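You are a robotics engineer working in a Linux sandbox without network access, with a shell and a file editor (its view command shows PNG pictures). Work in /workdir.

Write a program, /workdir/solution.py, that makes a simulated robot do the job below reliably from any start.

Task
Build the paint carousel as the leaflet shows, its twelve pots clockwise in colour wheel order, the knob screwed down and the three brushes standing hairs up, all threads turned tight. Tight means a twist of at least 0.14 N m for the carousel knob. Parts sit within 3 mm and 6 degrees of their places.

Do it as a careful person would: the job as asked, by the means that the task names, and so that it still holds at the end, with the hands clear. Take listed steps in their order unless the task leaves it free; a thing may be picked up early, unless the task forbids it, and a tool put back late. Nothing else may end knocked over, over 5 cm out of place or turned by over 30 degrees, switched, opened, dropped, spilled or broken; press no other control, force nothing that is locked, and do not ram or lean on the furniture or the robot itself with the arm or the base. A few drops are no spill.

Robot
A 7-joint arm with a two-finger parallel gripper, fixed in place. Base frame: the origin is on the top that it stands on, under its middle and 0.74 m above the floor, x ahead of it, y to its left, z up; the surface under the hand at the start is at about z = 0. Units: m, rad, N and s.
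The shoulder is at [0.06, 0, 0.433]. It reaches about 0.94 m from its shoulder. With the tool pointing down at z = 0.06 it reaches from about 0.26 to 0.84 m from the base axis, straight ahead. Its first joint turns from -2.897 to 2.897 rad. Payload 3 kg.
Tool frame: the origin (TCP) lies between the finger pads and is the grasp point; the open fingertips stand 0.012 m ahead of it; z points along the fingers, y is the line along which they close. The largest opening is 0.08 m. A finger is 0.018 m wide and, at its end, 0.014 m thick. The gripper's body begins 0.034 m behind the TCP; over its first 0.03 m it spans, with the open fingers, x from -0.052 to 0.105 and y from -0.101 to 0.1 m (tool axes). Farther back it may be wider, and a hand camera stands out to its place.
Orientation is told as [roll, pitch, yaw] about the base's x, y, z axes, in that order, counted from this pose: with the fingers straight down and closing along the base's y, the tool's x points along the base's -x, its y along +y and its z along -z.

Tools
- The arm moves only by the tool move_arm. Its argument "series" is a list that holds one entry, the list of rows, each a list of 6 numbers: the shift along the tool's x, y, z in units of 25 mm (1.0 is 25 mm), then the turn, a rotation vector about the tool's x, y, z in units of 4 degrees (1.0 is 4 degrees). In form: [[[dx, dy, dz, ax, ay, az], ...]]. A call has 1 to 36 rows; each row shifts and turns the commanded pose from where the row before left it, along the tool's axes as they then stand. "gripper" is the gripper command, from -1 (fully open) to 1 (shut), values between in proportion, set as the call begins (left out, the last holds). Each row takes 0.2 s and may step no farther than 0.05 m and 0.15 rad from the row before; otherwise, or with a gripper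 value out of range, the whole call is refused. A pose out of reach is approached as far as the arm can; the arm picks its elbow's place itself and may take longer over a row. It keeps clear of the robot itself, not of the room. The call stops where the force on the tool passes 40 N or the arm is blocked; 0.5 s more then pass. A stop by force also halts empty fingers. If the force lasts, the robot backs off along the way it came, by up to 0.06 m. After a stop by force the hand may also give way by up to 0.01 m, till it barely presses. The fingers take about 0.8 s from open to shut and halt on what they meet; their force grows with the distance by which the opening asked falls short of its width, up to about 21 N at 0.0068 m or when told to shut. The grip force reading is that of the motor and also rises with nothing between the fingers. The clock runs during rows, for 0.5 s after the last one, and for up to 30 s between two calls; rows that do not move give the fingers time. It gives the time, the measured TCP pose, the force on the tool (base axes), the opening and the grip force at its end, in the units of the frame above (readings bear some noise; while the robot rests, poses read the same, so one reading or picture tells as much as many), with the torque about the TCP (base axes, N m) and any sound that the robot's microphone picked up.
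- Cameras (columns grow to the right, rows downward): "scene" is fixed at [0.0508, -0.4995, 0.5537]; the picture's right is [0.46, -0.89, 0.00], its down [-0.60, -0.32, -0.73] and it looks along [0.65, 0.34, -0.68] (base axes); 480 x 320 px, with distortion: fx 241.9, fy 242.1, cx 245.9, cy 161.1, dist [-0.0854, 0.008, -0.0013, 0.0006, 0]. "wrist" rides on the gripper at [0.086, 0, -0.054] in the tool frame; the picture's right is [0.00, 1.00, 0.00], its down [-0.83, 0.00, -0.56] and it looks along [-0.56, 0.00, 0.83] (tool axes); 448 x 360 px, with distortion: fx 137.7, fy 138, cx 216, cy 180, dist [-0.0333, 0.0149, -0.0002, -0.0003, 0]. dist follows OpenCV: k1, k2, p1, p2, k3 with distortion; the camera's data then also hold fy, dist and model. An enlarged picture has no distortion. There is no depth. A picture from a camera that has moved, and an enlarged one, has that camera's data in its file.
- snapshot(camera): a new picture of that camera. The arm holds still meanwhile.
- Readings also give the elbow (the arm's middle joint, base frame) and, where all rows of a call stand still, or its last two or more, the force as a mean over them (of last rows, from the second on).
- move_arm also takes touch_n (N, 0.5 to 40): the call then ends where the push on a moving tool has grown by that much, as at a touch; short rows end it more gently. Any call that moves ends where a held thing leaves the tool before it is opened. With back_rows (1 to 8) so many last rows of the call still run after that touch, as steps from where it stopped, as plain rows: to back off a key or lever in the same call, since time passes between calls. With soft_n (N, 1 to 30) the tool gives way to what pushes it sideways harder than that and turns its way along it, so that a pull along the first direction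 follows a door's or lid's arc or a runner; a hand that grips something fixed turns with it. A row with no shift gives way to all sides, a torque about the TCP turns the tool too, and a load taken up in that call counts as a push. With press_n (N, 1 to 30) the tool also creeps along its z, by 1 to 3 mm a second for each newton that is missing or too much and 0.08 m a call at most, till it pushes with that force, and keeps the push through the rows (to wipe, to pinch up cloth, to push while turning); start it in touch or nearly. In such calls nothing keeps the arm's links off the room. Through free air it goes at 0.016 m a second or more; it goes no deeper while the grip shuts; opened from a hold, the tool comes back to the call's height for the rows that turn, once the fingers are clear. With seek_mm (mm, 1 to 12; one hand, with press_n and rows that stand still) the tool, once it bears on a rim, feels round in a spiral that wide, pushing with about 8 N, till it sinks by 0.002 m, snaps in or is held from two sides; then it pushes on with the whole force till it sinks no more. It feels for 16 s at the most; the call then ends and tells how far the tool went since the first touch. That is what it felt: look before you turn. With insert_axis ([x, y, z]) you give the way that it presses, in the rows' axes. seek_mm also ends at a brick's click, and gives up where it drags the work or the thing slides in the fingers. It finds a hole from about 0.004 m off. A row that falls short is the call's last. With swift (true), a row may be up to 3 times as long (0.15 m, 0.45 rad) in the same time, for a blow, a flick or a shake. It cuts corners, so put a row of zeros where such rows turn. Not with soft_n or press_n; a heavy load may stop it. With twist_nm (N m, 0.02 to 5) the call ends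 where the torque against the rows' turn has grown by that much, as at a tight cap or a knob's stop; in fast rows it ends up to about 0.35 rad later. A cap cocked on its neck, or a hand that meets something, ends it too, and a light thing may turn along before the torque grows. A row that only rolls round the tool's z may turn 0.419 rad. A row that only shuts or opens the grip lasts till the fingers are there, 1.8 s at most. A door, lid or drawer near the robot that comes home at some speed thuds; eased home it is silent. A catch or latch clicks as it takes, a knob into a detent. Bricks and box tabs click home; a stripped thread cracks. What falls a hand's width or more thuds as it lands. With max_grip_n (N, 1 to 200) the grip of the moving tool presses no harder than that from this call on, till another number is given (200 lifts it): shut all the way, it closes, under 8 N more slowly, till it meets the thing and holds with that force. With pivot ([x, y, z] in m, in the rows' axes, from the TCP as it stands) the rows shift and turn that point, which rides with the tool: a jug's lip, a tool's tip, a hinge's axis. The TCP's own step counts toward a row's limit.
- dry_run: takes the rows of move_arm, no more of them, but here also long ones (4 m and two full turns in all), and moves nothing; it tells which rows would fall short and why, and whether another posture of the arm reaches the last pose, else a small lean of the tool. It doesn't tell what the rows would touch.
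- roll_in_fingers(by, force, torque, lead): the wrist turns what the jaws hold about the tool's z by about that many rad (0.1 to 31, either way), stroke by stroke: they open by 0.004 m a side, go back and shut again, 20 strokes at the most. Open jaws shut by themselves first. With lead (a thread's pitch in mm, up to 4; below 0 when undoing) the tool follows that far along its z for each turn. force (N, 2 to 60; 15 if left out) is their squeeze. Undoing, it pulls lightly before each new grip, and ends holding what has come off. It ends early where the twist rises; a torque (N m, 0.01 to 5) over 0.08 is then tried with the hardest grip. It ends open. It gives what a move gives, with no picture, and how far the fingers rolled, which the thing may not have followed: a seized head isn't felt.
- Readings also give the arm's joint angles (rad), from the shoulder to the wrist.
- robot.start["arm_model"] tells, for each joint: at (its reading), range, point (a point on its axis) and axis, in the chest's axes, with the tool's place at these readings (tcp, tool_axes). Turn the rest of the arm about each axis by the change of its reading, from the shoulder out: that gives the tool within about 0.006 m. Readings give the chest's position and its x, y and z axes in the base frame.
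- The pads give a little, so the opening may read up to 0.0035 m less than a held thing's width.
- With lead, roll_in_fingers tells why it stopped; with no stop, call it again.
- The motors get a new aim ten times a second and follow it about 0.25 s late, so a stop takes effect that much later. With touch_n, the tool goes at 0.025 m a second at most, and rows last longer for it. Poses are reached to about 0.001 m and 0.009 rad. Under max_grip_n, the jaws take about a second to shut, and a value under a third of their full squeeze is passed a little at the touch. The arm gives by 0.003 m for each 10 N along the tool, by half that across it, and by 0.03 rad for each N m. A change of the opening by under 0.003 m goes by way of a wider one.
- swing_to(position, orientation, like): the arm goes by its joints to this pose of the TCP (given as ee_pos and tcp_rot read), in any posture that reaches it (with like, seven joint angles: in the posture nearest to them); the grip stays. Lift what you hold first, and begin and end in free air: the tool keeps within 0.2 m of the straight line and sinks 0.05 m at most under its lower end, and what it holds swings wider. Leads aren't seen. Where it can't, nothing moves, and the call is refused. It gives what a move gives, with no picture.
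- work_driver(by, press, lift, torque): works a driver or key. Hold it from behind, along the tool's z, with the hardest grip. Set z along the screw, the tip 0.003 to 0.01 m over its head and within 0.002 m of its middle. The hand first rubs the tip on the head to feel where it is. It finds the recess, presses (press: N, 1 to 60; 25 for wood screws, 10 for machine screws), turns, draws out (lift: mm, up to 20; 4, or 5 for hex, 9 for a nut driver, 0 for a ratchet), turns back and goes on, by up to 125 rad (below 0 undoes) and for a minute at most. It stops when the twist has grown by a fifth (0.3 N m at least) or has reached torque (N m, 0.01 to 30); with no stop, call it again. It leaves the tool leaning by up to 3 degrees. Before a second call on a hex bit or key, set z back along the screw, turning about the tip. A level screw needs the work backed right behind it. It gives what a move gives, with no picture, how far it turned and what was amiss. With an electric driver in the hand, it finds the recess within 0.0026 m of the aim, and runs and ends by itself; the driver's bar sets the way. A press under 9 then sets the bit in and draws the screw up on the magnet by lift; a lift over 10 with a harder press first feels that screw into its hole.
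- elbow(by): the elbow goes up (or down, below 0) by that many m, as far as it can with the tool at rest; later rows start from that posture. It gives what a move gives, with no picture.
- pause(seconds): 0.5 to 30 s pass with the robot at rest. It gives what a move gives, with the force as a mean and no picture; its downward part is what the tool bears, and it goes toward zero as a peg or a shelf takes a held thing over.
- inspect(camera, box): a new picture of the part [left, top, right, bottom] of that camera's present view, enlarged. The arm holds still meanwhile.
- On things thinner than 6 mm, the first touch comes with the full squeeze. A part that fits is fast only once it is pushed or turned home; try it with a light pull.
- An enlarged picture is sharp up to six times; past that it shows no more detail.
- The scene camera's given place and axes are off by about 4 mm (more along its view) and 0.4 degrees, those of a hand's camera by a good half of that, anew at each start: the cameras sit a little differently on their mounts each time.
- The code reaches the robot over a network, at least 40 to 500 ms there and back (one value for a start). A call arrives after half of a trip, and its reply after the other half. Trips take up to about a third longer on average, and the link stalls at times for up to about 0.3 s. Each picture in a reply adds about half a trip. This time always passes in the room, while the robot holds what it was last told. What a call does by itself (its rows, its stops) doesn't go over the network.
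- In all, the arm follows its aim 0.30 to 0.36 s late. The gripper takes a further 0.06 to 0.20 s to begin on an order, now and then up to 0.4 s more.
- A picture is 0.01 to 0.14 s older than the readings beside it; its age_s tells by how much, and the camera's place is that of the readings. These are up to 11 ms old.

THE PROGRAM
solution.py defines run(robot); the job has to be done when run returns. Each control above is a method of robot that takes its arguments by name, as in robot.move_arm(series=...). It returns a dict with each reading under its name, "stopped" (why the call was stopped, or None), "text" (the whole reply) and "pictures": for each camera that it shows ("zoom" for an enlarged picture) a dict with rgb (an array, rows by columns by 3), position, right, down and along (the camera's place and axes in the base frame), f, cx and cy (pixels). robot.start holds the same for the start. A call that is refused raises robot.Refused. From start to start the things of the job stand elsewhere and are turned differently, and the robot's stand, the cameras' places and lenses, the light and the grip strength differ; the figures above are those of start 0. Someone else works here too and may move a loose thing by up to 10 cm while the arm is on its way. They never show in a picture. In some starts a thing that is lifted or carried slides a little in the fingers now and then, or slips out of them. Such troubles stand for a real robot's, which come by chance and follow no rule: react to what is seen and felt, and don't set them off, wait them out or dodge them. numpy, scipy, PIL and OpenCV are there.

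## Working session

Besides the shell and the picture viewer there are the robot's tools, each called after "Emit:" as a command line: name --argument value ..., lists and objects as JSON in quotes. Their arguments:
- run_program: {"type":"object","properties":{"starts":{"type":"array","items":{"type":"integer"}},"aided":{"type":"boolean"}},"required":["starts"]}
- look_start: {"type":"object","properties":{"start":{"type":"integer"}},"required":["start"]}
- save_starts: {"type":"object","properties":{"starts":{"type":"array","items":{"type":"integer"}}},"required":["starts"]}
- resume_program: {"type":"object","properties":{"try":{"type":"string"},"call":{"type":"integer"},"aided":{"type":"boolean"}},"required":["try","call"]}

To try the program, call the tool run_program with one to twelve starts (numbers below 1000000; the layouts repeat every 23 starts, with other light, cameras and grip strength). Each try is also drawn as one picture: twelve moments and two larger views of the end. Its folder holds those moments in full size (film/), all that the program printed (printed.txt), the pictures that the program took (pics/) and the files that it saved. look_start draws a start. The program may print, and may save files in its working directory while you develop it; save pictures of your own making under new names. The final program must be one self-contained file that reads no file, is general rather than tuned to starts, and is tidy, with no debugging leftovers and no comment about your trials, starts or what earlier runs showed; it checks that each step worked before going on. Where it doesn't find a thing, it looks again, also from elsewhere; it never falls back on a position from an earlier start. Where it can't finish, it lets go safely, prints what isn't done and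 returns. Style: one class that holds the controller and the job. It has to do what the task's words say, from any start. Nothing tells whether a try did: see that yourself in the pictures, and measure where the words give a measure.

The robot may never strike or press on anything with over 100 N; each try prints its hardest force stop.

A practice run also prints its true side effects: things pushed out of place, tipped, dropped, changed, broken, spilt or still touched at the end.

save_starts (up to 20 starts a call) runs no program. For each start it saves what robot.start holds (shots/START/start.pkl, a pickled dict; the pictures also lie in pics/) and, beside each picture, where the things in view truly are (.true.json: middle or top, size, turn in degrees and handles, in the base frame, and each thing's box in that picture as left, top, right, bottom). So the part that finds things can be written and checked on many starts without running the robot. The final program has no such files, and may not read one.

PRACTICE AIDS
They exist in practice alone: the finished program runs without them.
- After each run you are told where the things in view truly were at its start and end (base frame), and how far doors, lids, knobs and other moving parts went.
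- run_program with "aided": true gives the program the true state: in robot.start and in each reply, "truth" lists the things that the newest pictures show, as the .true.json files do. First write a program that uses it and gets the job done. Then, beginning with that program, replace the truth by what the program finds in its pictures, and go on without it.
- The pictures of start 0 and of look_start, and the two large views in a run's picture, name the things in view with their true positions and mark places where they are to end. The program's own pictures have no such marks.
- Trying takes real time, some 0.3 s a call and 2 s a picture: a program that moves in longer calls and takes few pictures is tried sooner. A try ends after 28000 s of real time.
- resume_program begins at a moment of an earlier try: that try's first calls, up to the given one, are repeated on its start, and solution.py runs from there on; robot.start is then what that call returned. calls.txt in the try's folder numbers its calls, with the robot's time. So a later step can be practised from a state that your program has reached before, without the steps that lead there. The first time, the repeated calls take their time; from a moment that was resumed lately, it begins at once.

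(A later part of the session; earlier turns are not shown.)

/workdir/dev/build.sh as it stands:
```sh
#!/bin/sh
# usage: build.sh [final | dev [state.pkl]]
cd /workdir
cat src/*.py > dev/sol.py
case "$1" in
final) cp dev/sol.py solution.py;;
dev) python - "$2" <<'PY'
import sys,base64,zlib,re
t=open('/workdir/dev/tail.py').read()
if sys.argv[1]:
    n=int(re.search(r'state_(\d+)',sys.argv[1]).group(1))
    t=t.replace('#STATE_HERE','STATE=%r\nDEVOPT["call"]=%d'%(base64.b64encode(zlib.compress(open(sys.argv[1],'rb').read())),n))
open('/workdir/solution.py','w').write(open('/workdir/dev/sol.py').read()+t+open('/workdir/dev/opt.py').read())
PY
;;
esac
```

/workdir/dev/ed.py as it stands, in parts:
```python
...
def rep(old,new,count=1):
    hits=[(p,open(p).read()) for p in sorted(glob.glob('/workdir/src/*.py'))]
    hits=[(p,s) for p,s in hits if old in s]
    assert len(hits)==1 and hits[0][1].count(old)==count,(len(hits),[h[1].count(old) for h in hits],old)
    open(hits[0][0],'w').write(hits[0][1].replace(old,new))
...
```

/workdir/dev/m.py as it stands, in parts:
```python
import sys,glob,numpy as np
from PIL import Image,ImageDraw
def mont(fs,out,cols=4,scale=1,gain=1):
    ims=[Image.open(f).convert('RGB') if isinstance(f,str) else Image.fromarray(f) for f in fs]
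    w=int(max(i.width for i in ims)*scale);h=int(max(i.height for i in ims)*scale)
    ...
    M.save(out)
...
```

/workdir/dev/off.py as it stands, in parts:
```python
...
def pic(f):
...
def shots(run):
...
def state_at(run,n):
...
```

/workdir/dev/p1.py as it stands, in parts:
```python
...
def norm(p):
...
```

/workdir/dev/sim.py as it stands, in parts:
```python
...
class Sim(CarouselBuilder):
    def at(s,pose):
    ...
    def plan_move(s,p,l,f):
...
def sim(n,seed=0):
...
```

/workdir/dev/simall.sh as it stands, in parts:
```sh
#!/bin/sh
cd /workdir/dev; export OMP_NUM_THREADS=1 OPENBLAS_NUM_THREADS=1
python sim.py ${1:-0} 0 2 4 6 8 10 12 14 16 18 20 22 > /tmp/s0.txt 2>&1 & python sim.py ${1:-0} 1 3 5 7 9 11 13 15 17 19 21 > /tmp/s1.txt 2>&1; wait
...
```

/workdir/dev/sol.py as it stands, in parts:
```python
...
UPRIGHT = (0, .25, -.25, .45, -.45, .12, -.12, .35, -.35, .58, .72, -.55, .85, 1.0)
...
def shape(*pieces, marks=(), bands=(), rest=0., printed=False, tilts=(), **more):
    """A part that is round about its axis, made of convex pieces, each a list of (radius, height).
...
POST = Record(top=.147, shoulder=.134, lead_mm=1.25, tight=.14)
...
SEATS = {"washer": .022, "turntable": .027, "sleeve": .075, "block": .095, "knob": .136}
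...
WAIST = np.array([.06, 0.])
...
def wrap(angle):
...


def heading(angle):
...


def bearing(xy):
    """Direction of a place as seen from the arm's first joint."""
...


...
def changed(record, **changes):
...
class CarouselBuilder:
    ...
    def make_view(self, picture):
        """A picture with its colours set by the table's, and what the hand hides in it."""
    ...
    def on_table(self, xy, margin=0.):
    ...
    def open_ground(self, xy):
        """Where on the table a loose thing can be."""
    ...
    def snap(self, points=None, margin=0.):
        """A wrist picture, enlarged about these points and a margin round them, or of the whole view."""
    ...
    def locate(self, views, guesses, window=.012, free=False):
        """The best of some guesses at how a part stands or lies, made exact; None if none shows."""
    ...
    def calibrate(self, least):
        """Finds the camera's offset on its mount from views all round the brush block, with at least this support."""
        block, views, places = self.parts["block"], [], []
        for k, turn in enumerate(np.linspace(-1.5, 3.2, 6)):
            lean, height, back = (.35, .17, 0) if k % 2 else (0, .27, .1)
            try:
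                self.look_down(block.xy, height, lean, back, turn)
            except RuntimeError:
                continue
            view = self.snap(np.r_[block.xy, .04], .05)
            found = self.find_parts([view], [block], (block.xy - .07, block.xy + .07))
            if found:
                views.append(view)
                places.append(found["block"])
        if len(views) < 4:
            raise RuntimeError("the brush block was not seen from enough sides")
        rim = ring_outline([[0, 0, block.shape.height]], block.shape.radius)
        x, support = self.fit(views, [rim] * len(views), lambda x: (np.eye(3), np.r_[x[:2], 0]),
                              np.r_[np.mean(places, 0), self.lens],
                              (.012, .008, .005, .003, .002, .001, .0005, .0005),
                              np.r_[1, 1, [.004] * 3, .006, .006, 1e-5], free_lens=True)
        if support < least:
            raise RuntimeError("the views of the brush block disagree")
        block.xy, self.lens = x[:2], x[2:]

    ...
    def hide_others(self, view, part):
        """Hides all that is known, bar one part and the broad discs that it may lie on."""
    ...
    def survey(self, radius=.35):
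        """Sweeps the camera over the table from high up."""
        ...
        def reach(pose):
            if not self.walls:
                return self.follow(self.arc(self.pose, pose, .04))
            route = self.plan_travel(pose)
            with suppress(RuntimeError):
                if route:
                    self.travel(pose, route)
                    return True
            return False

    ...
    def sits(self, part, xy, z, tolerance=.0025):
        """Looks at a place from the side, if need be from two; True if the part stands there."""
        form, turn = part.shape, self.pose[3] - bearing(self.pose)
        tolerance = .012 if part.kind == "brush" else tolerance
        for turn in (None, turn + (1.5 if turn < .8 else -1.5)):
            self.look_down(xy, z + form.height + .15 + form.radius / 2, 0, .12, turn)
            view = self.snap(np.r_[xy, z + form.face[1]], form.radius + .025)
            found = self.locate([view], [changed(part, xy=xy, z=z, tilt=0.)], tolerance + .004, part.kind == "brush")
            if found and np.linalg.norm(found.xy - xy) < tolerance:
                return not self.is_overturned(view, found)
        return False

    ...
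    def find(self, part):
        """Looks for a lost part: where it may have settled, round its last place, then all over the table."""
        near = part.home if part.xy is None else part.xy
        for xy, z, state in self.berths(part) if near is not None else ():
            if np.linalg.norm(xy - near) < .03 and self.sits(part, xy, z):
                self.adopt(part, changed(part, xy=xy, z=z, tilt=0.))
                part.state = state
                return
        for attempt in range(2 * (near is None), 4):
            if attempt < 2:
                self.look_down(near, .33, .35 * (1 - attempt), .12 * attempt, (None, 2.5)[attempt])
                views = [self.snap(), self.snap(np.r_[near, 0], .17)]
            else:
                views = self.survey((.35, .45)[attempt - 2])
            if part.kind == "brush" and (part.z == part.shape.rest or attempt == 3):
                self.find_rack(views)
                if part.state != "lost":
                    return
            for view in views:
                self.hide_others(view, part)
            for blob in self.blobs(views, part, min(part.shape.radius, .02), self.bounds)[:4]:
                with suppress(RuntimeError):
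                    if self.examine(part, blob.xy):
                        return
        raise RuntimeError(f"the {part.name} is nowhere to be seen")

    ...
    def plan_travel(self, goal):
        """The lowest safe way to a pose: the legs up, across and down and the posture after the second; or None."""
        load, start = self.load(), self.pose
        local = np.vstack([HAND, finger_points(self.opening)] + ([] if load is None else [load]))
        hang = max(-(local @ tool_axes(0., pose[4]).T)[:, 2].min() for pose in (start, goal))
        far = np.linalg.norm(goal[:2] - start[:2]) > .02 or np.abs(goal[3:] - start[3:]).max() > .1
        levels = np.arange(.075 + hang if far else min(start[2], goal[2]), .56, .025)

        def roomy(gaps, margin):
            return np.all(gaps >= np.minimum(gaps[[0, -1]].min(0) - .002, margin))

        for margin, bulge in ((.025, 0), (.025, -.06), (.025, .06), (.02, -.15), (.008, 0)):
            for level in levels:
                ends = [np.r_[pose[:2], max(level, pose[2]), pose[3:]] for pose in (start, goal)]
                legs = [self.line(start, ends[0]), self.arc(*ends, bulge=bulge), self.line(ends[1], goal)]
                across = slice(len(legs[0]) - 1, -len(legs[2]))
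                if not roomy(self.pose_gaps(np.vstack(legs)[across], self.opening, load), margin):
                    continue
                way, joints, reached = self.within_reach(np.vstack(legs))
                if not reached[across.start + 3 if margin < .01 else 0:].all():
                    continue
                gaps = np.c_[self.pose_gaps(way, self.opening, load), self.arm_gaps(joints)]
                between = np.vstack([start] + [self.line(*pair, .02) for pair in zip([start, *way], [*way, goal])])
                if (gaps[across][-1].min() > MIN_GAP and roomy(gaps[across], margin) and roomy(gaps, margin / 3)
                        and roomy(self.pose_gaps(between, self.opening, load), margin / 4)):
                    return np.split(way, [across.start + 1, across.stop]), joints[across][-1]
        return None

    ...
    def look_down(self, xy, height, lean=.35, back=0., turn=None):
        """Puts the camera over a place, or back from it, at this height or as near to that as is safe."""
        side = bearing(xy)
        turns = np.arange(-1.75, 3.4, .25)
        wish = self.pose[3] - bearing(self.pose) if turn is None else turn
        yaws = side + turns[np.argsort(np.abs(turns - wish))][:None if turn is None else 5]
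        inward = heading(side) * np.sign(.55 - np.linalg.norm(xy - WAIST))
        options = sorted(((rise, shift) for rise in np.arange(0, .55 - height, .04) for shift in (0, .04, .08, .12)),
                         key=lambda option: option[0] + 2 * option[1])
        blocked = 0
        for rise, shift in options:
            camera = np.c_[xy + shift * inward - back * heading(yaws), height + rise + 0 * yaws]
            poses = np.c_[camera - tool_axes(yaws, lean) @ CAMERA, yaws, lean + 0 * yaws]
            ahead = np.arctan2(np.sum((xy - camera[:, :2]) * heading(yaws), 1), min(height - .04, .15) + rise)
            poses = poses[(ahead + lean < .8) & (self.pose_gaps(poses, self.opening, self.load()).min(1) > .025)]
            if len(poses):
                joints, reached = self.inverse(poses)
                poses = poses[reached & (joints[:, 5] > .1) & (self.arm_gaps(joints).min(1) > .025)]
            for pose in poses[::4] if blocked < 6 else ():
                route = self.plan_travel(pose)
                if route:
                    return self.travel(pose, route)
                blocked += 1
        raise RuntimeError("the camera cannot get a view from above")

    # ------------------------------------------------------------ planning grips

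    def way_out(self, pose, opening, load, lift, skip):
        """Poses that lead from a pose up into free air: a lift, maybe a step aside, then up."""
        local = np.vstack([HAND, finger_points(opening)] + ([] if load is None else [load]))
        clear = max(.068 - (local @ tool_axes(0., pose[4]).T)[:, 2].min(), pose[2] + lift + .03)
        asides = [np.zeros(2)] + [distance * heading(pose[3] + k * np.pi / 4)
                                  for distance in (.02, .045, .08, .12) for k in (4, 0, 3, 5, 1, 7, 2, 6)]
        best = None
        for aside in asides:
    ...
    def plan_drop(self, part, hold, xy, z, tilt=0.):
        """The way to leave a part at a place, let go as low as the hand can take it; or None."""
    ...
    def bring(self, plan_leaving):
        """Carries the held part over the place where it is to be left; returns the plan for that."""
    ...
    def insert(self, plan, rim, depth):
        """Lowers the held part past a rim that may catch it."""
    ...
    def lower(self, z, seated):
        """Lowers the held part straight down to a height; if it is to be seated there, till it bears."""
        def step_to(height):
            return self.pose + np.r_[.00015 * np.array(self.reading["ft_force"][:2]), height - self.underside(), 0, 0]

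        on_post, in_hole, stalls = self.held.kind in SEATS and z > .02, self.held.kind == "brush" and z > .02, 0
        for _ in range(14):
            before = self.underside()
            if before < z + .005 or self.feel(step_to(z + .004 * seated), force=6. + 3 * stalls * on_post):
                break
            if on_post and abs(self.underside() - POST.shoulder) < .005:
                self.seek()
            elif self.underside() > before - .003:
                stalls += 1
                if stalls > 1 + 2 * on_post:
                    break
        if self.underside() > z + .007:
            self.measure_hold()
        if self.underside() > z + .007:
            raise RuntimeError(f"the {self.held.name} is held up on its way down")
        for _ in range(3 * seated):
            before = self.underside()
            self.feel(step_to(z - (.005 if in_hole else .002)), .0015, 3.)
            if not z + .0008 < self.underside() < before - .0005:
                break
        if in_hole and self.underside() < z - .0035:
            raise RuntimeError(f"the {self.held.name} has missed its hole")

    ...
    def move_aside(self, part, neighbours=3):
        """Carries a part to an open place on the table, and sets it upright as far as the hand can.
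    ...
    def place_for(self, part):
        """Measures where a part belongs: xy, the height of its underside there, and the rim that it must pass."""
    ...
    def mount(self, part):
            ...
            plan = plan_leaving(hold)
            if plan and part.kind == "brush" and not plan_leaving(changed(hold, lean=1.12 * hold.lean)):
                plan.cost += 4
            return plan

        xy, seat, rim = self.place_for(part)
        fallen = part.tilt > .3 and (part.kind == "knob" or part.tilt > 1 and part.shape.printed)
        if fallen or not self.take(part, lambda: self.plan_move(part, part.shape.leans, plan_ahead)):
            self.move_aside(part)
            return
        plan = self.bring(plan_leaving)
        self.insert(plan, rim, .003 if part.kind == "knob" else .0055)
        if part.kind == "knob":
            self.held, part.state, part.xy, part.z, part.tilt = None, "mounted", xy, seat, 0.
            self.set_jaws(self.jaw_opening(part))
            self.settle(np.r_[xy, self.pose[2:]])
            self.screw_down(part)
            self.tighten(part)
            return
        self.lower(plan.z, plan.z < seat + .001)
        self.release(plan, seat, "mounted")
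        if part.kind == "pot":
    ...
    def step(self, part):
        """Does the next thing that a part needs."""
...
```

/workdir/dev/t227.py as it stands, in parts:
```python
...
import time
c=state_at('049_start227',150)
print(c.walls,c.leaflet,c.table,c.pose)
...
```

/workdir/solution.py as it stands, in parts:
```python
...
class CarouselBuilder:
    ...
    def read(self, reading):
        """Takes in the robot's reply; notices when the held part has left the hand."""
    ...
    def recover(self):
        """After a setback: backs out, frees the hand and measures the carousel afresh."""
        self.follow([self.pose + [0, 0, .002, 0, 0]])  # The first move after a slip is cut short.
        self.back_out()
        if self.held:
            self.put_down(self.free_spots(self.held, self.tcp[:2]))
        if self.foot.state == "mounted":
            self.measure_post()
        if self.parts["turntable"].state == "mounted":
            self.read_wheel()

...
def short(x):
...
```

```bash
cd /workdir; cat dev/ed.py; cat > /tmp/e1.py <<'E'
import sys; sys.path.insert(0,'/workdir/dev')
from ed import *
rep('''                blocked += 1
        raise RuntimeError("the camera cannot get a view from above")
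''','''                blocked += 1
        if turn is None and back > .03:
            return self.look_down(xy, height, lean, back / 2)
        raise RuntimeError("the camera cannot get a view from above")

    def try_look(self, *view):
        """As look_down, for a view that can be done without; True if the camera got there."""
        with suppress(RuntimeError):
            self.look_down(*view)
            return True
        return False
''')
rep('''"""Puts the camera over a place, or back from it, at this height or as near to that as is safe."""''',
    '''"""Puts the camera over a place, or back from it, at this height, or as near to that as is safe."""''')
rep('''            try:
                self.look_down(block.xy, height, lean, back, turn)
            except RuntimeError:
                continue
''','''            if not self.try_look(block.xy, height, lean, back, turn):
                continue
''')
rep('''            self.look_down(xy, z + form.height + .15 + form.radius / 2, 0, .12, turn)
''','''            if not self.try_look(xy, z + form.height + .15 + form.radius / 2, 0, .12, turn):
                continue
''')
rep('''            with suppress(RuntimeError):
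                self.look_down(part.xy, part.z + .17, 0, .11, .8 + wrap(guess.facing + np.pi - bearing(part.xy) - .8))
''','''            if self.try_look(part.xy, part.z + .17, 0, .11, .8 + wrap(guess.facing + np.pi - bearing(part.xy) - .8)):
''')
rep('''            if attempt < 2:
                self.look_down(near, .33, .35 * (1 - attempt), .12 * attempt, (None, 2.5)[attempt])
                views = [self.snap(), self.snap(np.r_[near, 0], .17)]
            else:
                views = self.survey((.35, .45)[attempt - 2])
''','''            if attempt >= 2:
                views = self.survey((.35, .45)[attempt - 2])
            elif self.try_look(near, .33, .35 * (1 - attempt), .12 * attempt, (None, 2.5)[attempt]):
                views = [self.snap(), self.snap(np.r_[near, 0], .17)]
            else:
                continue
''')
rep('''        """The lowest safe way to a pose: the legs up, across and down and the posture after the second; or None."""
''','''        """The lowest safe way to a pose: the legs up, across and down and the posture after the second; or None.

        The bare foot is loose and may be anywhere, so the way then keeps above its post.
        """
''')
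rep('''        levels = np.arange(.075 + hang if far else min(start[2], goal[2]), .56, .025)
''','''        lowest = hang + (.075 if self.parts["washer"].state == "mounted" else POST.top + .015)
        levels = np.arange(lowest if far else min(start[2], goal[2]), .56, .025)
''')
rep('''                if stalls > 1 + 2 * on_post:''','''                if stalls > 1 + on_post:''')
rep('''            self.move_aside(part)
            return
        plan = self.bring(plan_leaving)
''','''            self.move_aside(part)
            return
        if part.kind == "washer":  # The bare foot may have been moved meanwhile.
            xy = self.place_for(part)[0]
        plan = self.bring(plan_leaving)
''')
E
python /tmp/e1.py && sh dev/build.sh && diff dev/sol.py dev/final_candidate_0645.py | head -90; awk 'length>120' dev/sol.py; cat dev/simall.sh
```

```text
import glob
def rep(old,new,count=1):
    hits=[(p,open(p).read()) for p in sorted(glob.glob('/workdir/src/*.py'))]
    hits=[(p,s) for p,s in hits if old in s]
    assert len(hits)==1 and hits[0][1].count(old)==count,(len(hits),[h[1].count(old) for h in hits],old)
    open(hits[0][0],'w').write(hits[0][1].replace(old,new))
def setdef(name,text):
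    """replace a method (4-space indent) or function by name"""
    import re
    for p in sorted(glob.glob('/workdir/src/*.py')):
        s=open(p).read()
        m=re.search(r'^( *)(@staticmethod\n *)?def %s\(.*\n((\1 +.*)?\n)*'%name,s,re.M)
        if m:
            body=m.group(0); tail=body[len(body.rstrip('\n')):]
            open(p,'w').write(s[:m.start()]+(text.strip('\n')+tail if text else '')+s[m.end():]); return
    raise KeyError(name)
def after(name,text):
    import re
    for p in sorted(glob.glob('/workdir/src/*.py')):
        s=open(p).read()
        m=re.search(r'^( *)(@staticmethod\n *)?def %s\(.*\n((\1 +.*)?\n)*'%name,s,re.M)
        if m:
            e=m.start()+len(m.group(0).rstrip('\n'))
            open(p,'w').write(s[:e]+('\n\n' if m.group(1) else '\n\n\n')+text.strip('\n')+s[e:]); return
    raise KeyError(name)
810c810,812
<             if not self.try_look(block.xy, height, lean, back, turn):
---
>             try:
>                 self.look_down(block.xy, height, lean, back, turn)
>             except RuntimeError:
1200,1201c1202
<             if not self.try_look(xy, z + form.height + .15 + form.radius / 2, 0, .12, turn):
<                 continue
---
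>             self.look_down(xy, z + form.height + .15 + form.radius / 2, 0, .12, turn)
1251c1252,1253
<             if self.try_look(part.xy, part.z + .17, 0, .11, .8 + wrap(guess.facing + np.pi - bearing(part.xy) - .8)):
---
>             with suppress(RuntimeError):
>                 self.look_down(part.xy, part.z + .17, 0, .11, .8 + wrap(guess.facing + np.pi - bearing(part.xy) - .8))
1275,1277c1277,1278
<             if attempt >= 2:
<                 views = self.survey((.35, .45)[attempt - 2])
<             elif self.try_look(near, .33, .35 * (1 - attempt), .12 * attempt, (None, 2.5)[attempt]):
---
>             if attempt < 2:
>                 self.look_down(near, .33, .35 * (1 - attempt), .12 * attempt, (None, 2.5)[attempt])
1280c1281
<                 continue
---
>                 views = self.survey((.35, .45)[attempt - 2])
1421,1424c1422
<         """The lowest safe way to a pose: the legs up, across and down and the posture after the second; or None.
< 
<         The bare foot is loose and may be anywhere, so the way then keeps above its post.
<         """
---
>         """The lowest safe way to a pose: the legs up, across and down and the posture after the second; or None."""
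1429,1430c1427
<         lowest = hang + (.075 if self.parts["washer"].state == "mounted" else POST.top + .015)
<         levels = np.arange(lowest if far else min(start[2], goal[2]), .56, .025)
---
>         levels = np.arange(.075 + hang if far else min(start[2], goal[2]), .56, .025)
1481c1478
<         """Puts the camera over a place, or back from it, at this height, or as near to that as is safe."""
---
>         """Puts the camera over a place, or back from it, at this height or as near to that as is safe."""
1503,1504d1499
<         if turn is None and back > .03:
<             return self.look_down(xy, height, lean, back / 2)
1507,1513d1501
<     def try_look(self, *view):
<         """As look_down, for a view that can be done without; True if the camera got there."""
<         with suppress(RuntimeError):
<             self.look_down(*view)
<             return True
<         return False
< 
1816c1804
<                 if stalls > 1 + on_post:
---
>                 if stalls > 1 + 2 * on_post:
2002,2003d1989
<         if part.kind == "washer":  # The bare foot may have been moved meanwhile.
<             xy = self.place_for(part)[0]
#!/bin/sh
cd /workdir/dev; export OMP_NUM_THREADS=1 OPENBLAS_NUM_THREADS=1
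python sim.py ${1:-0} 0 2 4 6 8 10 12 14 16 18 20 22 > /tmp/s0.txt 2>&1 & python sim.py ${1:-0} 1 3 5 7 9 11 13 15 17 19 21 > /tmp/s1.txt 2>&1; wait
cat /tmp/s0.txt /tmp/s1.txt | grep -v "^ " | sort -n | tr -d "'" | sed 's/Setback: the //g; s/Not done: \([a-z0-9 ]*\).*/STOP \1/'
```

```bash
cd /workdir; for r in 038_start130 039_start121; do echo == $r; grep -a -v "fit fit_part\|> locate\|inspect" runs/$r/log.txt | awk '/step washer/{f=1} f' | grep -a "step\|!\|measure_post  \|sight_post\|lower\|STOP" | head -24 | cut -c1-170; done
```

```text
== 038_start130
  > step washer loose
          fit sight_post [0.3501 0.3893] support 0.91
        < measure_post  [0.3501 0.3893] TRUE@44 {'centre': [0.35, 0.389, 0.074], 'size': [0.149, 0.149, 0.147], 'yaw': 13.0, 'tilt': 0, 'foot_top_z': [0.0, 0.147]} 
      > lower 0.0500 False
        #66 move_arm t=98 rows=20 {touch_n:6.0000} [0.3534, 0.3887, 0.1044] F [5.9, 2.1, -4.5] T [-0.24, 0.01, -0.42] w 0.051 35.1 STOP stopped in row 11: the force on th
        #67 move_arm t=100 rows=11 {touch_n:6.0000} [0.3536, 0.3891, 0.1002] F [4.2, 0.3, -3.4] T [-0.2, 0.03, -0.37] w 0.051 34.2 STOP stopped in row 3: the force on the
        #68 move_arm t=101 rows=10 {touch_n:6.0000} [0.3534, 0.3891, 0.0969] F [5.4, -0.2, -1.9] T [-0.02, 0.2, -0.36] w 0.051 34.4 STOP stopped in row 3: the force on th
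        #69 move_arm t=103 rows=10 {touch_n:6.0000} [0.3545, 0.3883, 0.0916] F [6.9, 0.4, -5.6] T [-0.39, -0.02, -0.58] w 0.051 34.5 STOP stopped in row 3: the force on t
        #70 move_arm t=104 rows=9 {touch_n:6.0000} [0.3541, 0.3887, 0.0892] F [6.6, 0.0, -4.6] T [-0.21, 0.03, -0.46] w 0.051 35.0 STOP stopped in row 3: the force on the
        #71 move_arm t=106 rows=8 {touch_n:9.0000} [0.3537, 0.39, 0.0858] F [4.1, 1.4, -3.7] T [-0.22, 0.03, -0.39] w 0.051 35.1 STOP stopped in row 4: the force on the t
        #72 move_arm t=107 rows=7 {touch_n:9.0000} [0.3539, 0.3893, 0.0814] F [5.8, 1.0, -3.3] T [-0.28, 0.06, -0.46] w 0.051 34.7 STOP stopped in row 3: the force on the
        #73 move_arm t=108 rows=7 {touch_n:9.0000} [0.354, 0.3894, 0.0787] F [5.2, 0.8, -3.3] T [-0.21, 0.04, -0.41] w 0.051 34.4 STOP stopped in row 3: the force on the 
        #74 move_arm t=110 rows=6 {touch_n:12.0000} [0.3545, 0.3892, 0.0711] F [10.0, 0.9, -7.5] T [-0.47, -0.16, -0.83] w 0.051 34.5 STOP stopped in row 4: the force on 
    ! mount RuntimeError('the washer does not sit in its place')
  ! step RuntimeError('the washer does not sit in its place')
      fit sight_post [0.3539 0.3903] support 0.50
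      fit sight_post [0.2778 0.4554] support 0.75
    < measure_post  [0.2778 0.4554] TRUE@88 {'centre': [0.278, 0.455, 0.074], 'size': [0.149, 0.149, 0.147], 'yaw': 11.0, 'tilt': 0, 'foot_top_z': [0.0, 0.147]} 
  > step washer lost
  > step washer loose
          fit sight_post [0.2778 0.4553] support 0.98
        < measure_post  [0.2778 0.4553] TRUE@102 {'centre': [0.278, 0.455, 0.074], 'size': [0.149, 0.149, 0.147], 'yaw': 11.0, 'tilt': 0, 'foot_top_z': [0.0, 0.147]} 
      > lower 0.1060 False
        #126 move_arm t=186 rows=8 {touch_n:6.0000} [0.2769, 0.4558, 0.1474] F [0.1, 0.6, -1.5] T [0.01, -0.01, 0.0] w 0.0506 34.8 STOP stopped in row 3: the force on the
== 039_start121
  > step washer loose
          fit sight_post [0.5208 0.1124] support 0.87
        < measure_post  [0.5208 0.1124] TRUE@41 {'centre': [0.521, 0.113, 0.074], 'size': [0.149, 0.149, 0.147], 'yaw': -137.0, 'tilt': 0, 'foot_top_z': [0.0, 0.147]} 
      > lower 0.0500 False
        #61 move_arm t=94 rows=20 {touch_n:6.0000} [0.5212, 0.1113, 0.1007] F [-1.4, 0.3, 0.3] T [0.03, -0.15, 0.1] w 0.0514 26.3 STOP stopped in row 12: the force on the
        #62 move_arm t=95 rows=10 {touch_n:6.0000} [0.5212, 0.1111, 0.1003] F [0.3, 0.1, -1.2] T [0.02, 0.05, 0.02] w 0.0514 26.5 STOP stopped in row 2: the force on the 
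        #63 move_arm t=96 rows=10 {touch_n:9.0000} [0.5213, 0.1108, 0.1005] F [-1.6, -0.8, 0.1] T [0.0, -0.05, 0.0] w 0.0514 26.1 STOP stopped in row 2: the force on the 
        #64 move_arm t=97 rows=10 {touch_n:12.0000} [0.5216, 0.1109, 0.101] F [-1.1, -0.1, -0.8] T [0.03, -0.03, 0.05] w 0.0514 25.9 STOP stopped in row 1: the force on t
        #65 move_arm t=98 rows=10 {touch_n:15.0000} [0.5215, 0.1105, 0.0979] F [-4.0, -5.2, 5.1] T [0.53, -0.51, 0.06] w 0.0514 26.1 STOP stopped in row 2: the force on t
        #66 move_arm t=99 rows=10 {touch_n:15.0000} [0.5215, 0.1106, 0.0974] F [1.2, 0.8, -3.4] T [0.02, 0.15, 0.04] w 0.0514 26.1 STOP stopped in row 2: the force on the
      ! lower RuntimeError('the washer is held up on its way down')
    ! mount RuntimeError('the washer is held up on its way down')
  ! step RuntimeError('the washer is held up on its way down')
      > lower 0.0094 False
      fit sight_post [0.5157 0.126 ] support 0.25
      fit sight_post [0.577  0.1578] support 0.97
    < measure_post  [0.577  0.1578] TRUE@85 {'centre': [0.577, 0.158, 0.074], 'size': [0.149, 0.149, 0.147], 'yaw': -135.0, 'tilt': 0, 'foot_top_z': [0.0, 0.147]} 
  > step washer loose
          fit sight_post [0.5768 0.1578] support 0.97
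        < measure_post  [0.5768 0.1578] TRUE@88 {'centre': [0.577, 0.158, 0.074], 'size': [0.149, 0.149, 0.147], 'yaw': -135.0, 'tilt': 0, 'foot_top_z': [0.0, 0.147]} 
      > lower 0.1060 False
  > step turntable loose
            fit sight_post [0.5768 0.1579] support 1.00
          < measure_post  [0.5768 0.1579] TRUE@115 {'centre': [0.577, 0.158, 0.074], 'size': [0.149, 0.149, 0.147], 'yaw': -135.0, 'tilt': 0, 'foot_top_z': [0.0, 0.147]} 
```

```bash
cd /workdir; grep -a -h "fit sight_post" runs/0[34]*/log.txt | awk '{print $NF}' | sort -n | uniq -c | head -20; grep -a "fit sight_post.*support 0.[456]" runs/0[34]*/log.txt | cut -c1-120; sed -n 1,200p dev/sim.py
```

```text
      1 0.20
      1 0.21
      1 0.23
      1 0.25
      1 0.26
      2 0.50
      1 0.51
      1 0.59
      1 0.63
      2 0.65
      2 0.66
      1 0.68
      8 0.69
      2 0.70
      1 0.71
      4 0.72
      3 0.73
      6 0.75
      3 0.76
     10 0.78
runs/036_start115/log.txt:      fit sight_post [0.5839 0.0431] support 0.65
runs/036_start115/log.txt:      fit sight_post [0.5834 0.0423] support 0.69
runs/036_start131/log.txt:      fit sight_post [0.3274 0.4749] support 0.68
runs/036_start132/log.txt:      fit sight_post [0.281  0.4039] support 0.59
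runs/036_start132/log.txt:      fit sight_post [0.2809 0.404 ] support 0.50
runs/036_start132/log.txt:      fit sight_post [0.2816 0.4039] support 0.51
runs/038_start124/log.txt:      fit sight_post [0.2793 0.348 ] support 0.69
runs/038_start124/log.txt:      fit sight_post [0.2794 0.3483] support 0.69
runs/038_start124/log.txt:      fit sight_post [0.2794 0.3482] support 0.69
runs/038_start124/log.txt:      fit sight_post [0.2795 0.348 ] support 0.63
runs/038_start124/log.txt:      fit sight_post [0.2795 0.3486] support 0.69
runs/038_start124/log.txt:      fit sight_post [0.2793 0.348 ] support 0.66
runs/038_start126/log.txt:          fit sight_post [0.3056 0.4128] support 0.69
runs/038_start130/log.txt:      fit sight_post [0.3539 0.3903] support 0.50
runs/039_start126/log.txt:          fit sight_post [0.3055 0.4128] support 0.69
runs/044_start201/log.txt:          fit sight_post [0.2796 0.4042] support 0.69
runs/044_start205/log.txt:          fit sight_post [0.5998 0.0894] support 0.66
runs/047_start217/log.txt:          fit sight_post [0.3843 0.4885] support 0.65
# offline planner test with a teleporting robot
from off import *
import time
class Sim(CarouselBuilder):
    def at(s,pose):
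        j,r=s.inverse(pose[None]); s.pose,s.tcp,s.joints,s.axes=pose.copy(),pose[:3].copy(),j[0],tool_axes(pose[3],pose[4]); return r[0]
    def follow(s,poses,**k):
        s.path+=np.linalg.norm(np.diff(np.vstack([s.pose,poses])[:,:3],axis=0),axis=1).sum()
        if not s.at(np.array(poses[-1])): s.notes.append('unreached %s'%s.pose)
        return True
    def set_jaws(s,w): s.opening=w
    def grip(s,p): s.opening=2*p.shape.grip[0]
    def follow_moves(s): return False
    def measure_part(s,p): pass
    def feel(s,pose,*a,**k): return s.follow([pose])
    def learn_hold(s,r): pass
    def measure_hold(s): return False
    def measure_post(s): s.look_down(s.foot.xy,.3)
    def sits(s,p,xy,z,t=0): s.look_down(xy,z+p.shape.height+.15+p.shape.radius/2,0,.12); return True
    def read_wheel(s):
        s.look_down(s.foot.xy,.3); s.pockets=s.foot.xy+.1*heading(np.arctan2(*s.leaflet.back[::-1])+s.a0-np.arange(12)*np.pi/6)
        for p,xy in zip(s.pots,s.pockets):
            if p.state=='mounted': p.xy=xy
    def plan_turn(s,t,l):
        r=super().plan_turn(t,l); s.notes.append('turn %.2f %s'%(t,r and r[0].name))
        if r: s.a0+=t
        return r
    def read_block(s):
        s.look_down(s.foot.xy,.3)
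        s.holes=[xy for xy in s.foot.xy+.0195*heading(s.a1+np.arange(3)*2*np.pi/3) if all(np.linalg.norm(xy-b.xy)>.015 for b in s.brushes if b.state=='mounted')]
    def screw_down(s,k):
        pose=np.r_[s.foot.xy,.1525,bearing(s.foot.xy)+.5,0]; s.opening=.04; s.back_out(); s.travel(pose+[0,0,.05,0,0]); s.sits(k,k.xy,k.z); s.twist=.2
        ps=np.tile(pose,(20,1)); ps[:,3]+=np.linspace(-3,3,20); j,r=s.inverse(ps)
        g=min(s.pose_gaps(ps,.04,skip=['knob','foot','block']).min(),s.arm_gaps(j[r]).min())
        if g<.015: s.notes.append('roll gap %.3f'%g)
    def move_aside(s,p): s.notes.append('aside '+p.name); super().move_aside(p)
    def find(s,p): raise RuntimeError('lost '+p.name)
    def take(s,p,f):
        r=super().take(p,f)
        if r and p.kind=="brush": s.notes.append("b%.2f"%s.hold.lean)
        return r
    def plan_move(s,p,l,f):
        r=super().plan_move(p,l,f)
        if r and (r.cost>5 or r.hold.sweep): s.notes.append('%s take %.1f%s'%(p.name,r.cost,' SW'*bool(r.hold.sweep)))
        return r
    def bring(s,f):
        r=super().bring(f)
        if r.cost>7: s.notes.append('%s leave %.1f z%.3f l%.2f'%(s.held.name,r.cost,r.z,r.pose[4]))
        return r
def sim(n,seed=0):
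    c=Sim.__new__(Sim); c.__dict__.update(pickle.load(open(f'/workdir/dev/st{n}.pkl','rb')))
    for p in c.parts.values(): p.shape=SHAPES[p.kind]
    g=np.random.default_rng(seed+100*n); c.a0,c.a1=g.uniform(-.26,.26)-.3,g.uniform(0,2.1)
    c.reserved=[]
    c.notes,c.path,c.reading,c.robot=[],0,{'stopped':None,'ft_force':[0,0,0]},NS(Refused=KeyError)
    c.at(np.r_[.45,0,.4,0,0]); return c
if __name__=="__main__":
    import sol; sol.MAX_TRIES=3
    import io,contextlib
    for n in map(int,sys.argv[2:]):
        c=sim(n,int(sys.argv[1])); t=time.time(); o=io.StringIO()
        with contextlib.redirect_stdout(o): c.build()
        L=list(dict.fromkeys(l[:70] for l in o.getvalue().split('\n') if l and 'is built' not in l))
        print(n,'%.0fs'%(time.time()-t),list(dict.fromkeys(c.notes)),L,flush=True)
```

```bash
cd /workdir/dev; export OMP_NUM_THREADS=1 OPENBLAS_NUM_THREADS=1; cat > t_w.py <<'E'
from sim import *
for n in map(int,sys.argv[1:]):
    c=sim(n); t=time.time(); out=[]
    b=c.parts['block']
    out.append(sum(c.try_look(b.xy,*((.17,.35,0) if k%2 else (.27,0,.1)),turn) for k,turn in enumerate(np.linspace(-1.5,3.2,6))))
    try:
        for _ in range(3):
            if c.parts['washer'].state!='mounted': c.step(c.parts['washer'])
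    except Exception as e: out.append(repr(e))
    out.append(c.parts['washer'].state)
    # moved things: can they be looked at?
    g=np.random.default_rng(n); bad=[]
    for k in range(8):
        p=c.parts[['turntable','turntable','block','knob','red','teal','sleeve','violet'][k]]
        for _ in range(200):
            xy=p.xy+.1*heading(g.uniform(0,7))
            if c.open_ground(xy) and c.on_table(xy,p.shape.radius): break
        old=p.xy,p.state; p.state='lost'
        size=max(p.shape.radius,p.shape.height*.6)+.025; lv=min(p.shape.radius,p.shape.height/2)
        for a in ((lv+.12+size,.35,0),(lv+.12+size,0,.11)):
            if not c.try_look(xy,*a): bad.append((p.name,xy.round(3).tolist(),a[1]))
        p.xy,p.state=old
    print(n,'%.0fs'%(time.time()-t),out,list(dict.fromkeys(c.notes)),bad,flush=True)
E
python t_w.py 0 2 4 6 8 10 12 14 16 18 20 22 > /tmp/s0.txt 2>&1 & python t_w.py 1 3 5 7 9 11 13 15 17 19 21 > /tmp/s1.txt 2>&1; wait; cat /tmp/s0.txt /tmp/s1.txt | sort -n
```

```text
0 4s [6, 'mounted'] [] []
1 4s [6, 'mounted'] [] []
2 4s [6, 'mounted'] [] []
3 5s [6, 'mounted'] [] []
4 4s [6, 'mounted'] [] []
5 5s [6, 'mounted'] [] []
6 5s [6, 'mounted'] [] []
7 6s [6, 'mounted'] [] []
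8 4s [6, 'mounted'] [] []
9 3s [6, 'mounted'] [] []
10 5s [6, 'mounted'] [] []
11 5s [6, 'mounted'] [] []
12 5s [6, 'mounted'] [] []
13 3s [6, 'mounted'] [] []
14 5s [6, 'mounted'] [] []
15 4s [6, 'mounted'] [] []
16 4s [6, 'mounted'] [] []
17 6s [6, 'mounted'] [] []
18 6s [6, 'mounted'] [] []
19 4s [6, 'mounted'] [] [('turntable', [-0.209, 0.369], 0)]
20 5s [6, 'mounted'] [] [('turntable', [-0.195, 0.317], 0.35), ('turntable', [-0.195, 0.317], 0)]
21 5s [6, 'mounted'] [] []
22 5s [6, 'mounted'] [] []
```

```bash
cd /workdir; ls runs | tail -3; sh dev/build.sh; diff dev/sol.py dev/final_candidate_0645.py | wc -l; cat /tmp/s0.txt /tmp/s1.txt | sort -n | grep turntable
```

```text
049_start233
049_start234
049_start243
61
19 4s [6, 'mounted'] [] [('turntable', [-0.209, 0.369], 0)]
20 5s [6, 'mounted'] [] [('turntable', [-0.195, 0.317], 0.35), ('turntable', [-0.195, 0.317], 0)]
```

```bash
cd /workdir/dev; export OMP_NUM_THREADS=1 OPENBLAS_NUM_THREADS=1; cat > t_x.py <<'E'
from sim import *
for n,xy in ((19,[-.209,.369]),(20,[-.195,.317])):
    c=sim(n); xy=np.array(xy); tt=c.parts['turntable']; print(n,'was',tt.xy,c.walls)
    c.parts['washer'].state='mounted'; c.parts['washer'].xy=c.foot.xy; c.parts['washer'].z=.022
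    tt.xy=xy; tt.state='lost'
    for a in [(.295,.35,0),(.295,0,.11),(.295,0,.16),(.295,0,.2),(.295,0,.25),(.295,.35,.06),(.295,.35,.11),(.295,.6,0),(.295,-.2,.2)]:
        c.at(np.r_[.3,.3,.4,.8,0])
        print(a,c.try_look(xy,*a) and c.pose)
    tt.state='loose'
    p=c.plan_move(tt,tt.shape.leans,lambda h:c.plan_drop(tt,h,c.foot.xy,SEATS['turntable']))
    print(p and p.pose,p and p.cost)
    p=c.plan_move(tt,UPRIGHT,lambda h:Record(cost=0))
    print(p and p.pose,p and p.cost)
for n in range(23):
    c=sim(n); print(n,c.parts['turntable'].xy,round(float(bearing(c.parts['turntable'].xy)),2),round(np.linalg.norm(c.parts['turntable'].xy-WAIST),2))
E
python t_x.py
```

```text
19 was [-0.111  0.349] [array([0.   , 1.   , 0.   , 0.706]), array([-1.   ,  0.   ,  0.   ,  0.338])]
(0.295, 0.35, 0) [-0.1614  0.4091  0.2948  0.7007  0.35  ]
(0.295, 0, 0.11) False
(0.295, 0, 0.16) False
(0.295, 0, 0.2) False
(0.295, 0, 0.25) [-0.07    0.456   0.361   3.7007  0.    ]
(0.295, 0.35, 0.06) False
(0.295, 0.35, 0.11) False
(0.295, 0.6, 0) [-0.1781  0.3951  0.2019  0.7007  0.6   ]
(0.295, -0.2, 0.2) [-0.12    0.4247  0.2592  3.7007 -0.2   ]
[-0.209   0.369   0.036   1.0467  0.85  ] 0.22520190153776753
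[-0.209   0.369   0.036   1.0467  0.85  ] 0.22520190153776753
20 was [-0.095  0.326] [array([0.   , 1.   , 0.   , 0.698]), array([-1.   ,  0.   ,  0.   ,  0.338])]
(0.295, 0.35, 0) False
(0.295, 0, 0.11) False
(0.295, 0, 0.16) False
(0.295, 0, 0.2) False
(0.295, 0, 0.25) [-0.1467  0.4948  0.361   4.2482  0.    ]
(0.295, 0.35, 0.06) False
(0.295, 0.35, 0.11) False
(0.295, 0.6, 0) [-0.1653  0.3445  0.2419  0.7482  0.6   ]
(0.295, -0.2, 0.2) False
None None
None None
0 [0.681 0.431] 0.61 0.76
1 [0.257 0.755] 1.32 0.78
2 [-0.092  0.32 ] 2.01 0.35
3 [0.276 0.714] 1.28 0.75
4 [ 0.772 -0.189] -0.26 0.74
5 [-0.039  0.298] 1.89 0.31
6 [0.758 0.388] 0.51 0.8
7 [0.753 0.455] 0.58 0.83
8 [0.214 0.78 ] 1.38 0.8
9 [-0.045  0.323] 1.89 0.34
10 [0.3   0.784] 1.27 0.82
11 [0.229 0.774] 1.36 0.79
12 [0.626 0.352] 0.56 0.67
13 [-0.02   0.348] 1.8 0.36
14 [0.782 0.327] 0.43 0.79
15 [0.246 0.754] 1.33 0.78
16 [0.259 0.781] 1.32 0.81
17 [0.275 0.794] 1.31 0.82
18 [0.693 0.398] 0.56 0.75
19 [-0.111  0.349] 2.03 0.39
20 [-0.095  0.326] 2.01 0.36
21 [0.666 0.396] 0.58 0.72
22 [0.314 0.676] 1.21 0.72
```

```bash
cd /workdir; python - <<'E'
import sys; sys.path.insert(0,'/workdir/dev')
from ed import *
rep('''        if turn is None and back > .03:
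            return self.look_down(xy, height, lean, back / 2)
''','''        if turn is None and lean < .55:
            return self.look_down(xy, height, lean + .25, back / 2)
''')
rep('''"""Puts the camera over a place, or back from it, at this height, or as near to that as is safe."""''',
    '''"""Puts the camera over a place, or back from it, at this height and lean or as near to them as is safe."""''')
E
sh dev/build.sh; awk 'length>120' dev/sol.py; cd dev; export OMP_NUM_THREADS=1 OPENBLAS_NUM_THREADS=1; python t227.py | tail -12 & python t_w.py 19 20 2 5; wait
cat > t_y.py <<'E'
# replay of the turntable's examination with the first view used twice, and the second look at the post
from off import *
S=shots('049_start227'); print(sorted(S)[40:60])
c=state_at('049_start227',138)
tt=c.parts['turntable']; v=c.make_view(pic(S[145])); c.hide_others(v,tt)
f=c.locate([v,v],[changed(tt,xy=np.array([-.1432,.3927]),z=0.,tilt=0.)],.012,True)
print(f and (f.xy,f.z,f.tilt,f.score))
E
python t_y.py
```

```text
19 4s [6, 'mounted'] [] []
 [ 1.    -0.     0.     0.888]] [0.3312 0.4101 0.2199 0.548  0.349 ]
(0.295, 0, 0.11) (array([-0.1357,  0.4057,  0.2214,  1.0483,  0.25  ]), 0.5)
(0.295, 0.15, 0.11) (array([-0.1431,  0.3959,  0.2118,  1.5483,  0.4   ]), 0.6)
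(0.295, 0.35, 0.11) (array([-0.1655,  0.4142,  0.2419,  1.2983,  0.6   ]), 0.5)
(0.295, 0.35, 0) (array([-0.1418,  0.455 ,  0.2148,  1.5483,  0.35  ]), 0.0)
(0.295, 0, 0.05) (array([-0.162 ,  0.4949,  0.241 ,  1.0483,  0.    ]), 0.2)
(0.295, 0, 0) (array([-0.1413,  0.4787,  0.241 ,  1.5483,  0.    ]), 0.0)
(0.295, 0.2, 0.06) (array([-0.1705,  0.4735,  0.225 ,  0.7983,  0.2   ]), 0.2)
(0.33, 0, 0.12, 2.5) (None, 0.3)
(0.33, 0, 0.12, None) (array([-0.1648,  0.5046,  0.276 ,  3.2983,  0.    ]), 0.3)
(0.33, 0.35, 0, 2.5) (None, 0.3)
[-0.1432  0.3927  0.036   1.7643  0.85  ] 0.02461218274685429
20 6s [6, 'mounted'] [] []
2 4s [6, 'mounted'] [] []
5 5s [6, 'mounted'] [] []
[107, 113, 121, 123, 124, 129, 130, 132, 137, 138, 142, 143, 145, 149, 150, 152, 153, 155, 158, 159]
(array([-0.1432,  0.3933]), 0.0, 0.0, np.float64(0.8791508674621582))
```

```bash
cd /workdir; python - <<'E'
import sys; sys.path.insert(0,'/workdir/dev')
from ed import *
rep("# The first move after a slip is cut short.","# A slip still to be reported ends this move early.")
E
sh dev/build.sh final; python - <<'E'
import ast,re
s=open('/workdir/solution.py').read(); t=ast.parse(s)
names=[n.name for n in ast.walk(t) if isinstance(n,ast.FunctionDef)]+[x.id for n in t.body if isinstance(n,ast.Assign) for x in n.targets if isinstance(x,ast.Name)]
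print('used once:',[n for n in names if len(re.findall(r'\b%s\b'%n,s))<2])
print([n.name for n in t.body if isinstance(n,ast.ClassDef)], len(s.split('\n')), max(map(len,s.split('\n'))))
E
grep -n "#" solution.py | grep -v -- "----"; grep -n "print\|open(\|import" solution.py; python -m pyflakes solution.py 2>&1 | head; cp solution.py dev/final_candidate_0740.py
```

```text
used once: ['__init__']
['CarouselBuilder'] 2152 119
18:# Colours are ranges of hue, saturation and value, with the table scaled to TABLE_RGB.
81:# Height of each part's underside on the finished post.
93:# Balls that cover the forearm: back from the wrist, aside along its axis, radius.
2002:        if part.kind == "washer":  # The bare foot may have been moved meanwhile.
2111:        self.follow([self.pose + [0, 0, .002, 0, 0]])  # A slip still to be reported ends this move early.
8:from contextlib import suppress
9:from types import SimpleNamespace as Record
11:import cv2
12:import numpy as np
13:from scipy.optimize import least_squares, linear_sum_assignment
14:from scipy.spatial.transform import Rotation
32:def shape(*pieces, marks=(), bands=(), rest=0., printed=False, tilts=(), **more):
36:    in store; printed: its top bears letters or holes; tilts: at which it can come to rest after a fall;
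42:                  marks=marks, bands=bands, rest=rest, printed=printed, tilts=tilts, **more)
56:                 printed=True, tilts=[LYING], face=(.017, .046), colour=None,
61:    "block": shape([(.02887, 0), (.02887, .04)], printed=True, tilts=[LYING],
1241:        if form.printed and part.tilt > 1:
1259:        if not part.shape.printed or eye[2] < .3 * np.linalg.norm(eye):
1998:        fallen = part.tilt > .3 and (part.kind == "knob" or part.tilt > 1 and part.shape.printed)
2143:                print(f"Setback: {error}")
2147:        print(f"Not done: {names}." if names else f"The carousel is built; the knob took {self.twist:.2f} N m.")
python3.13: No module named pyflakes
```

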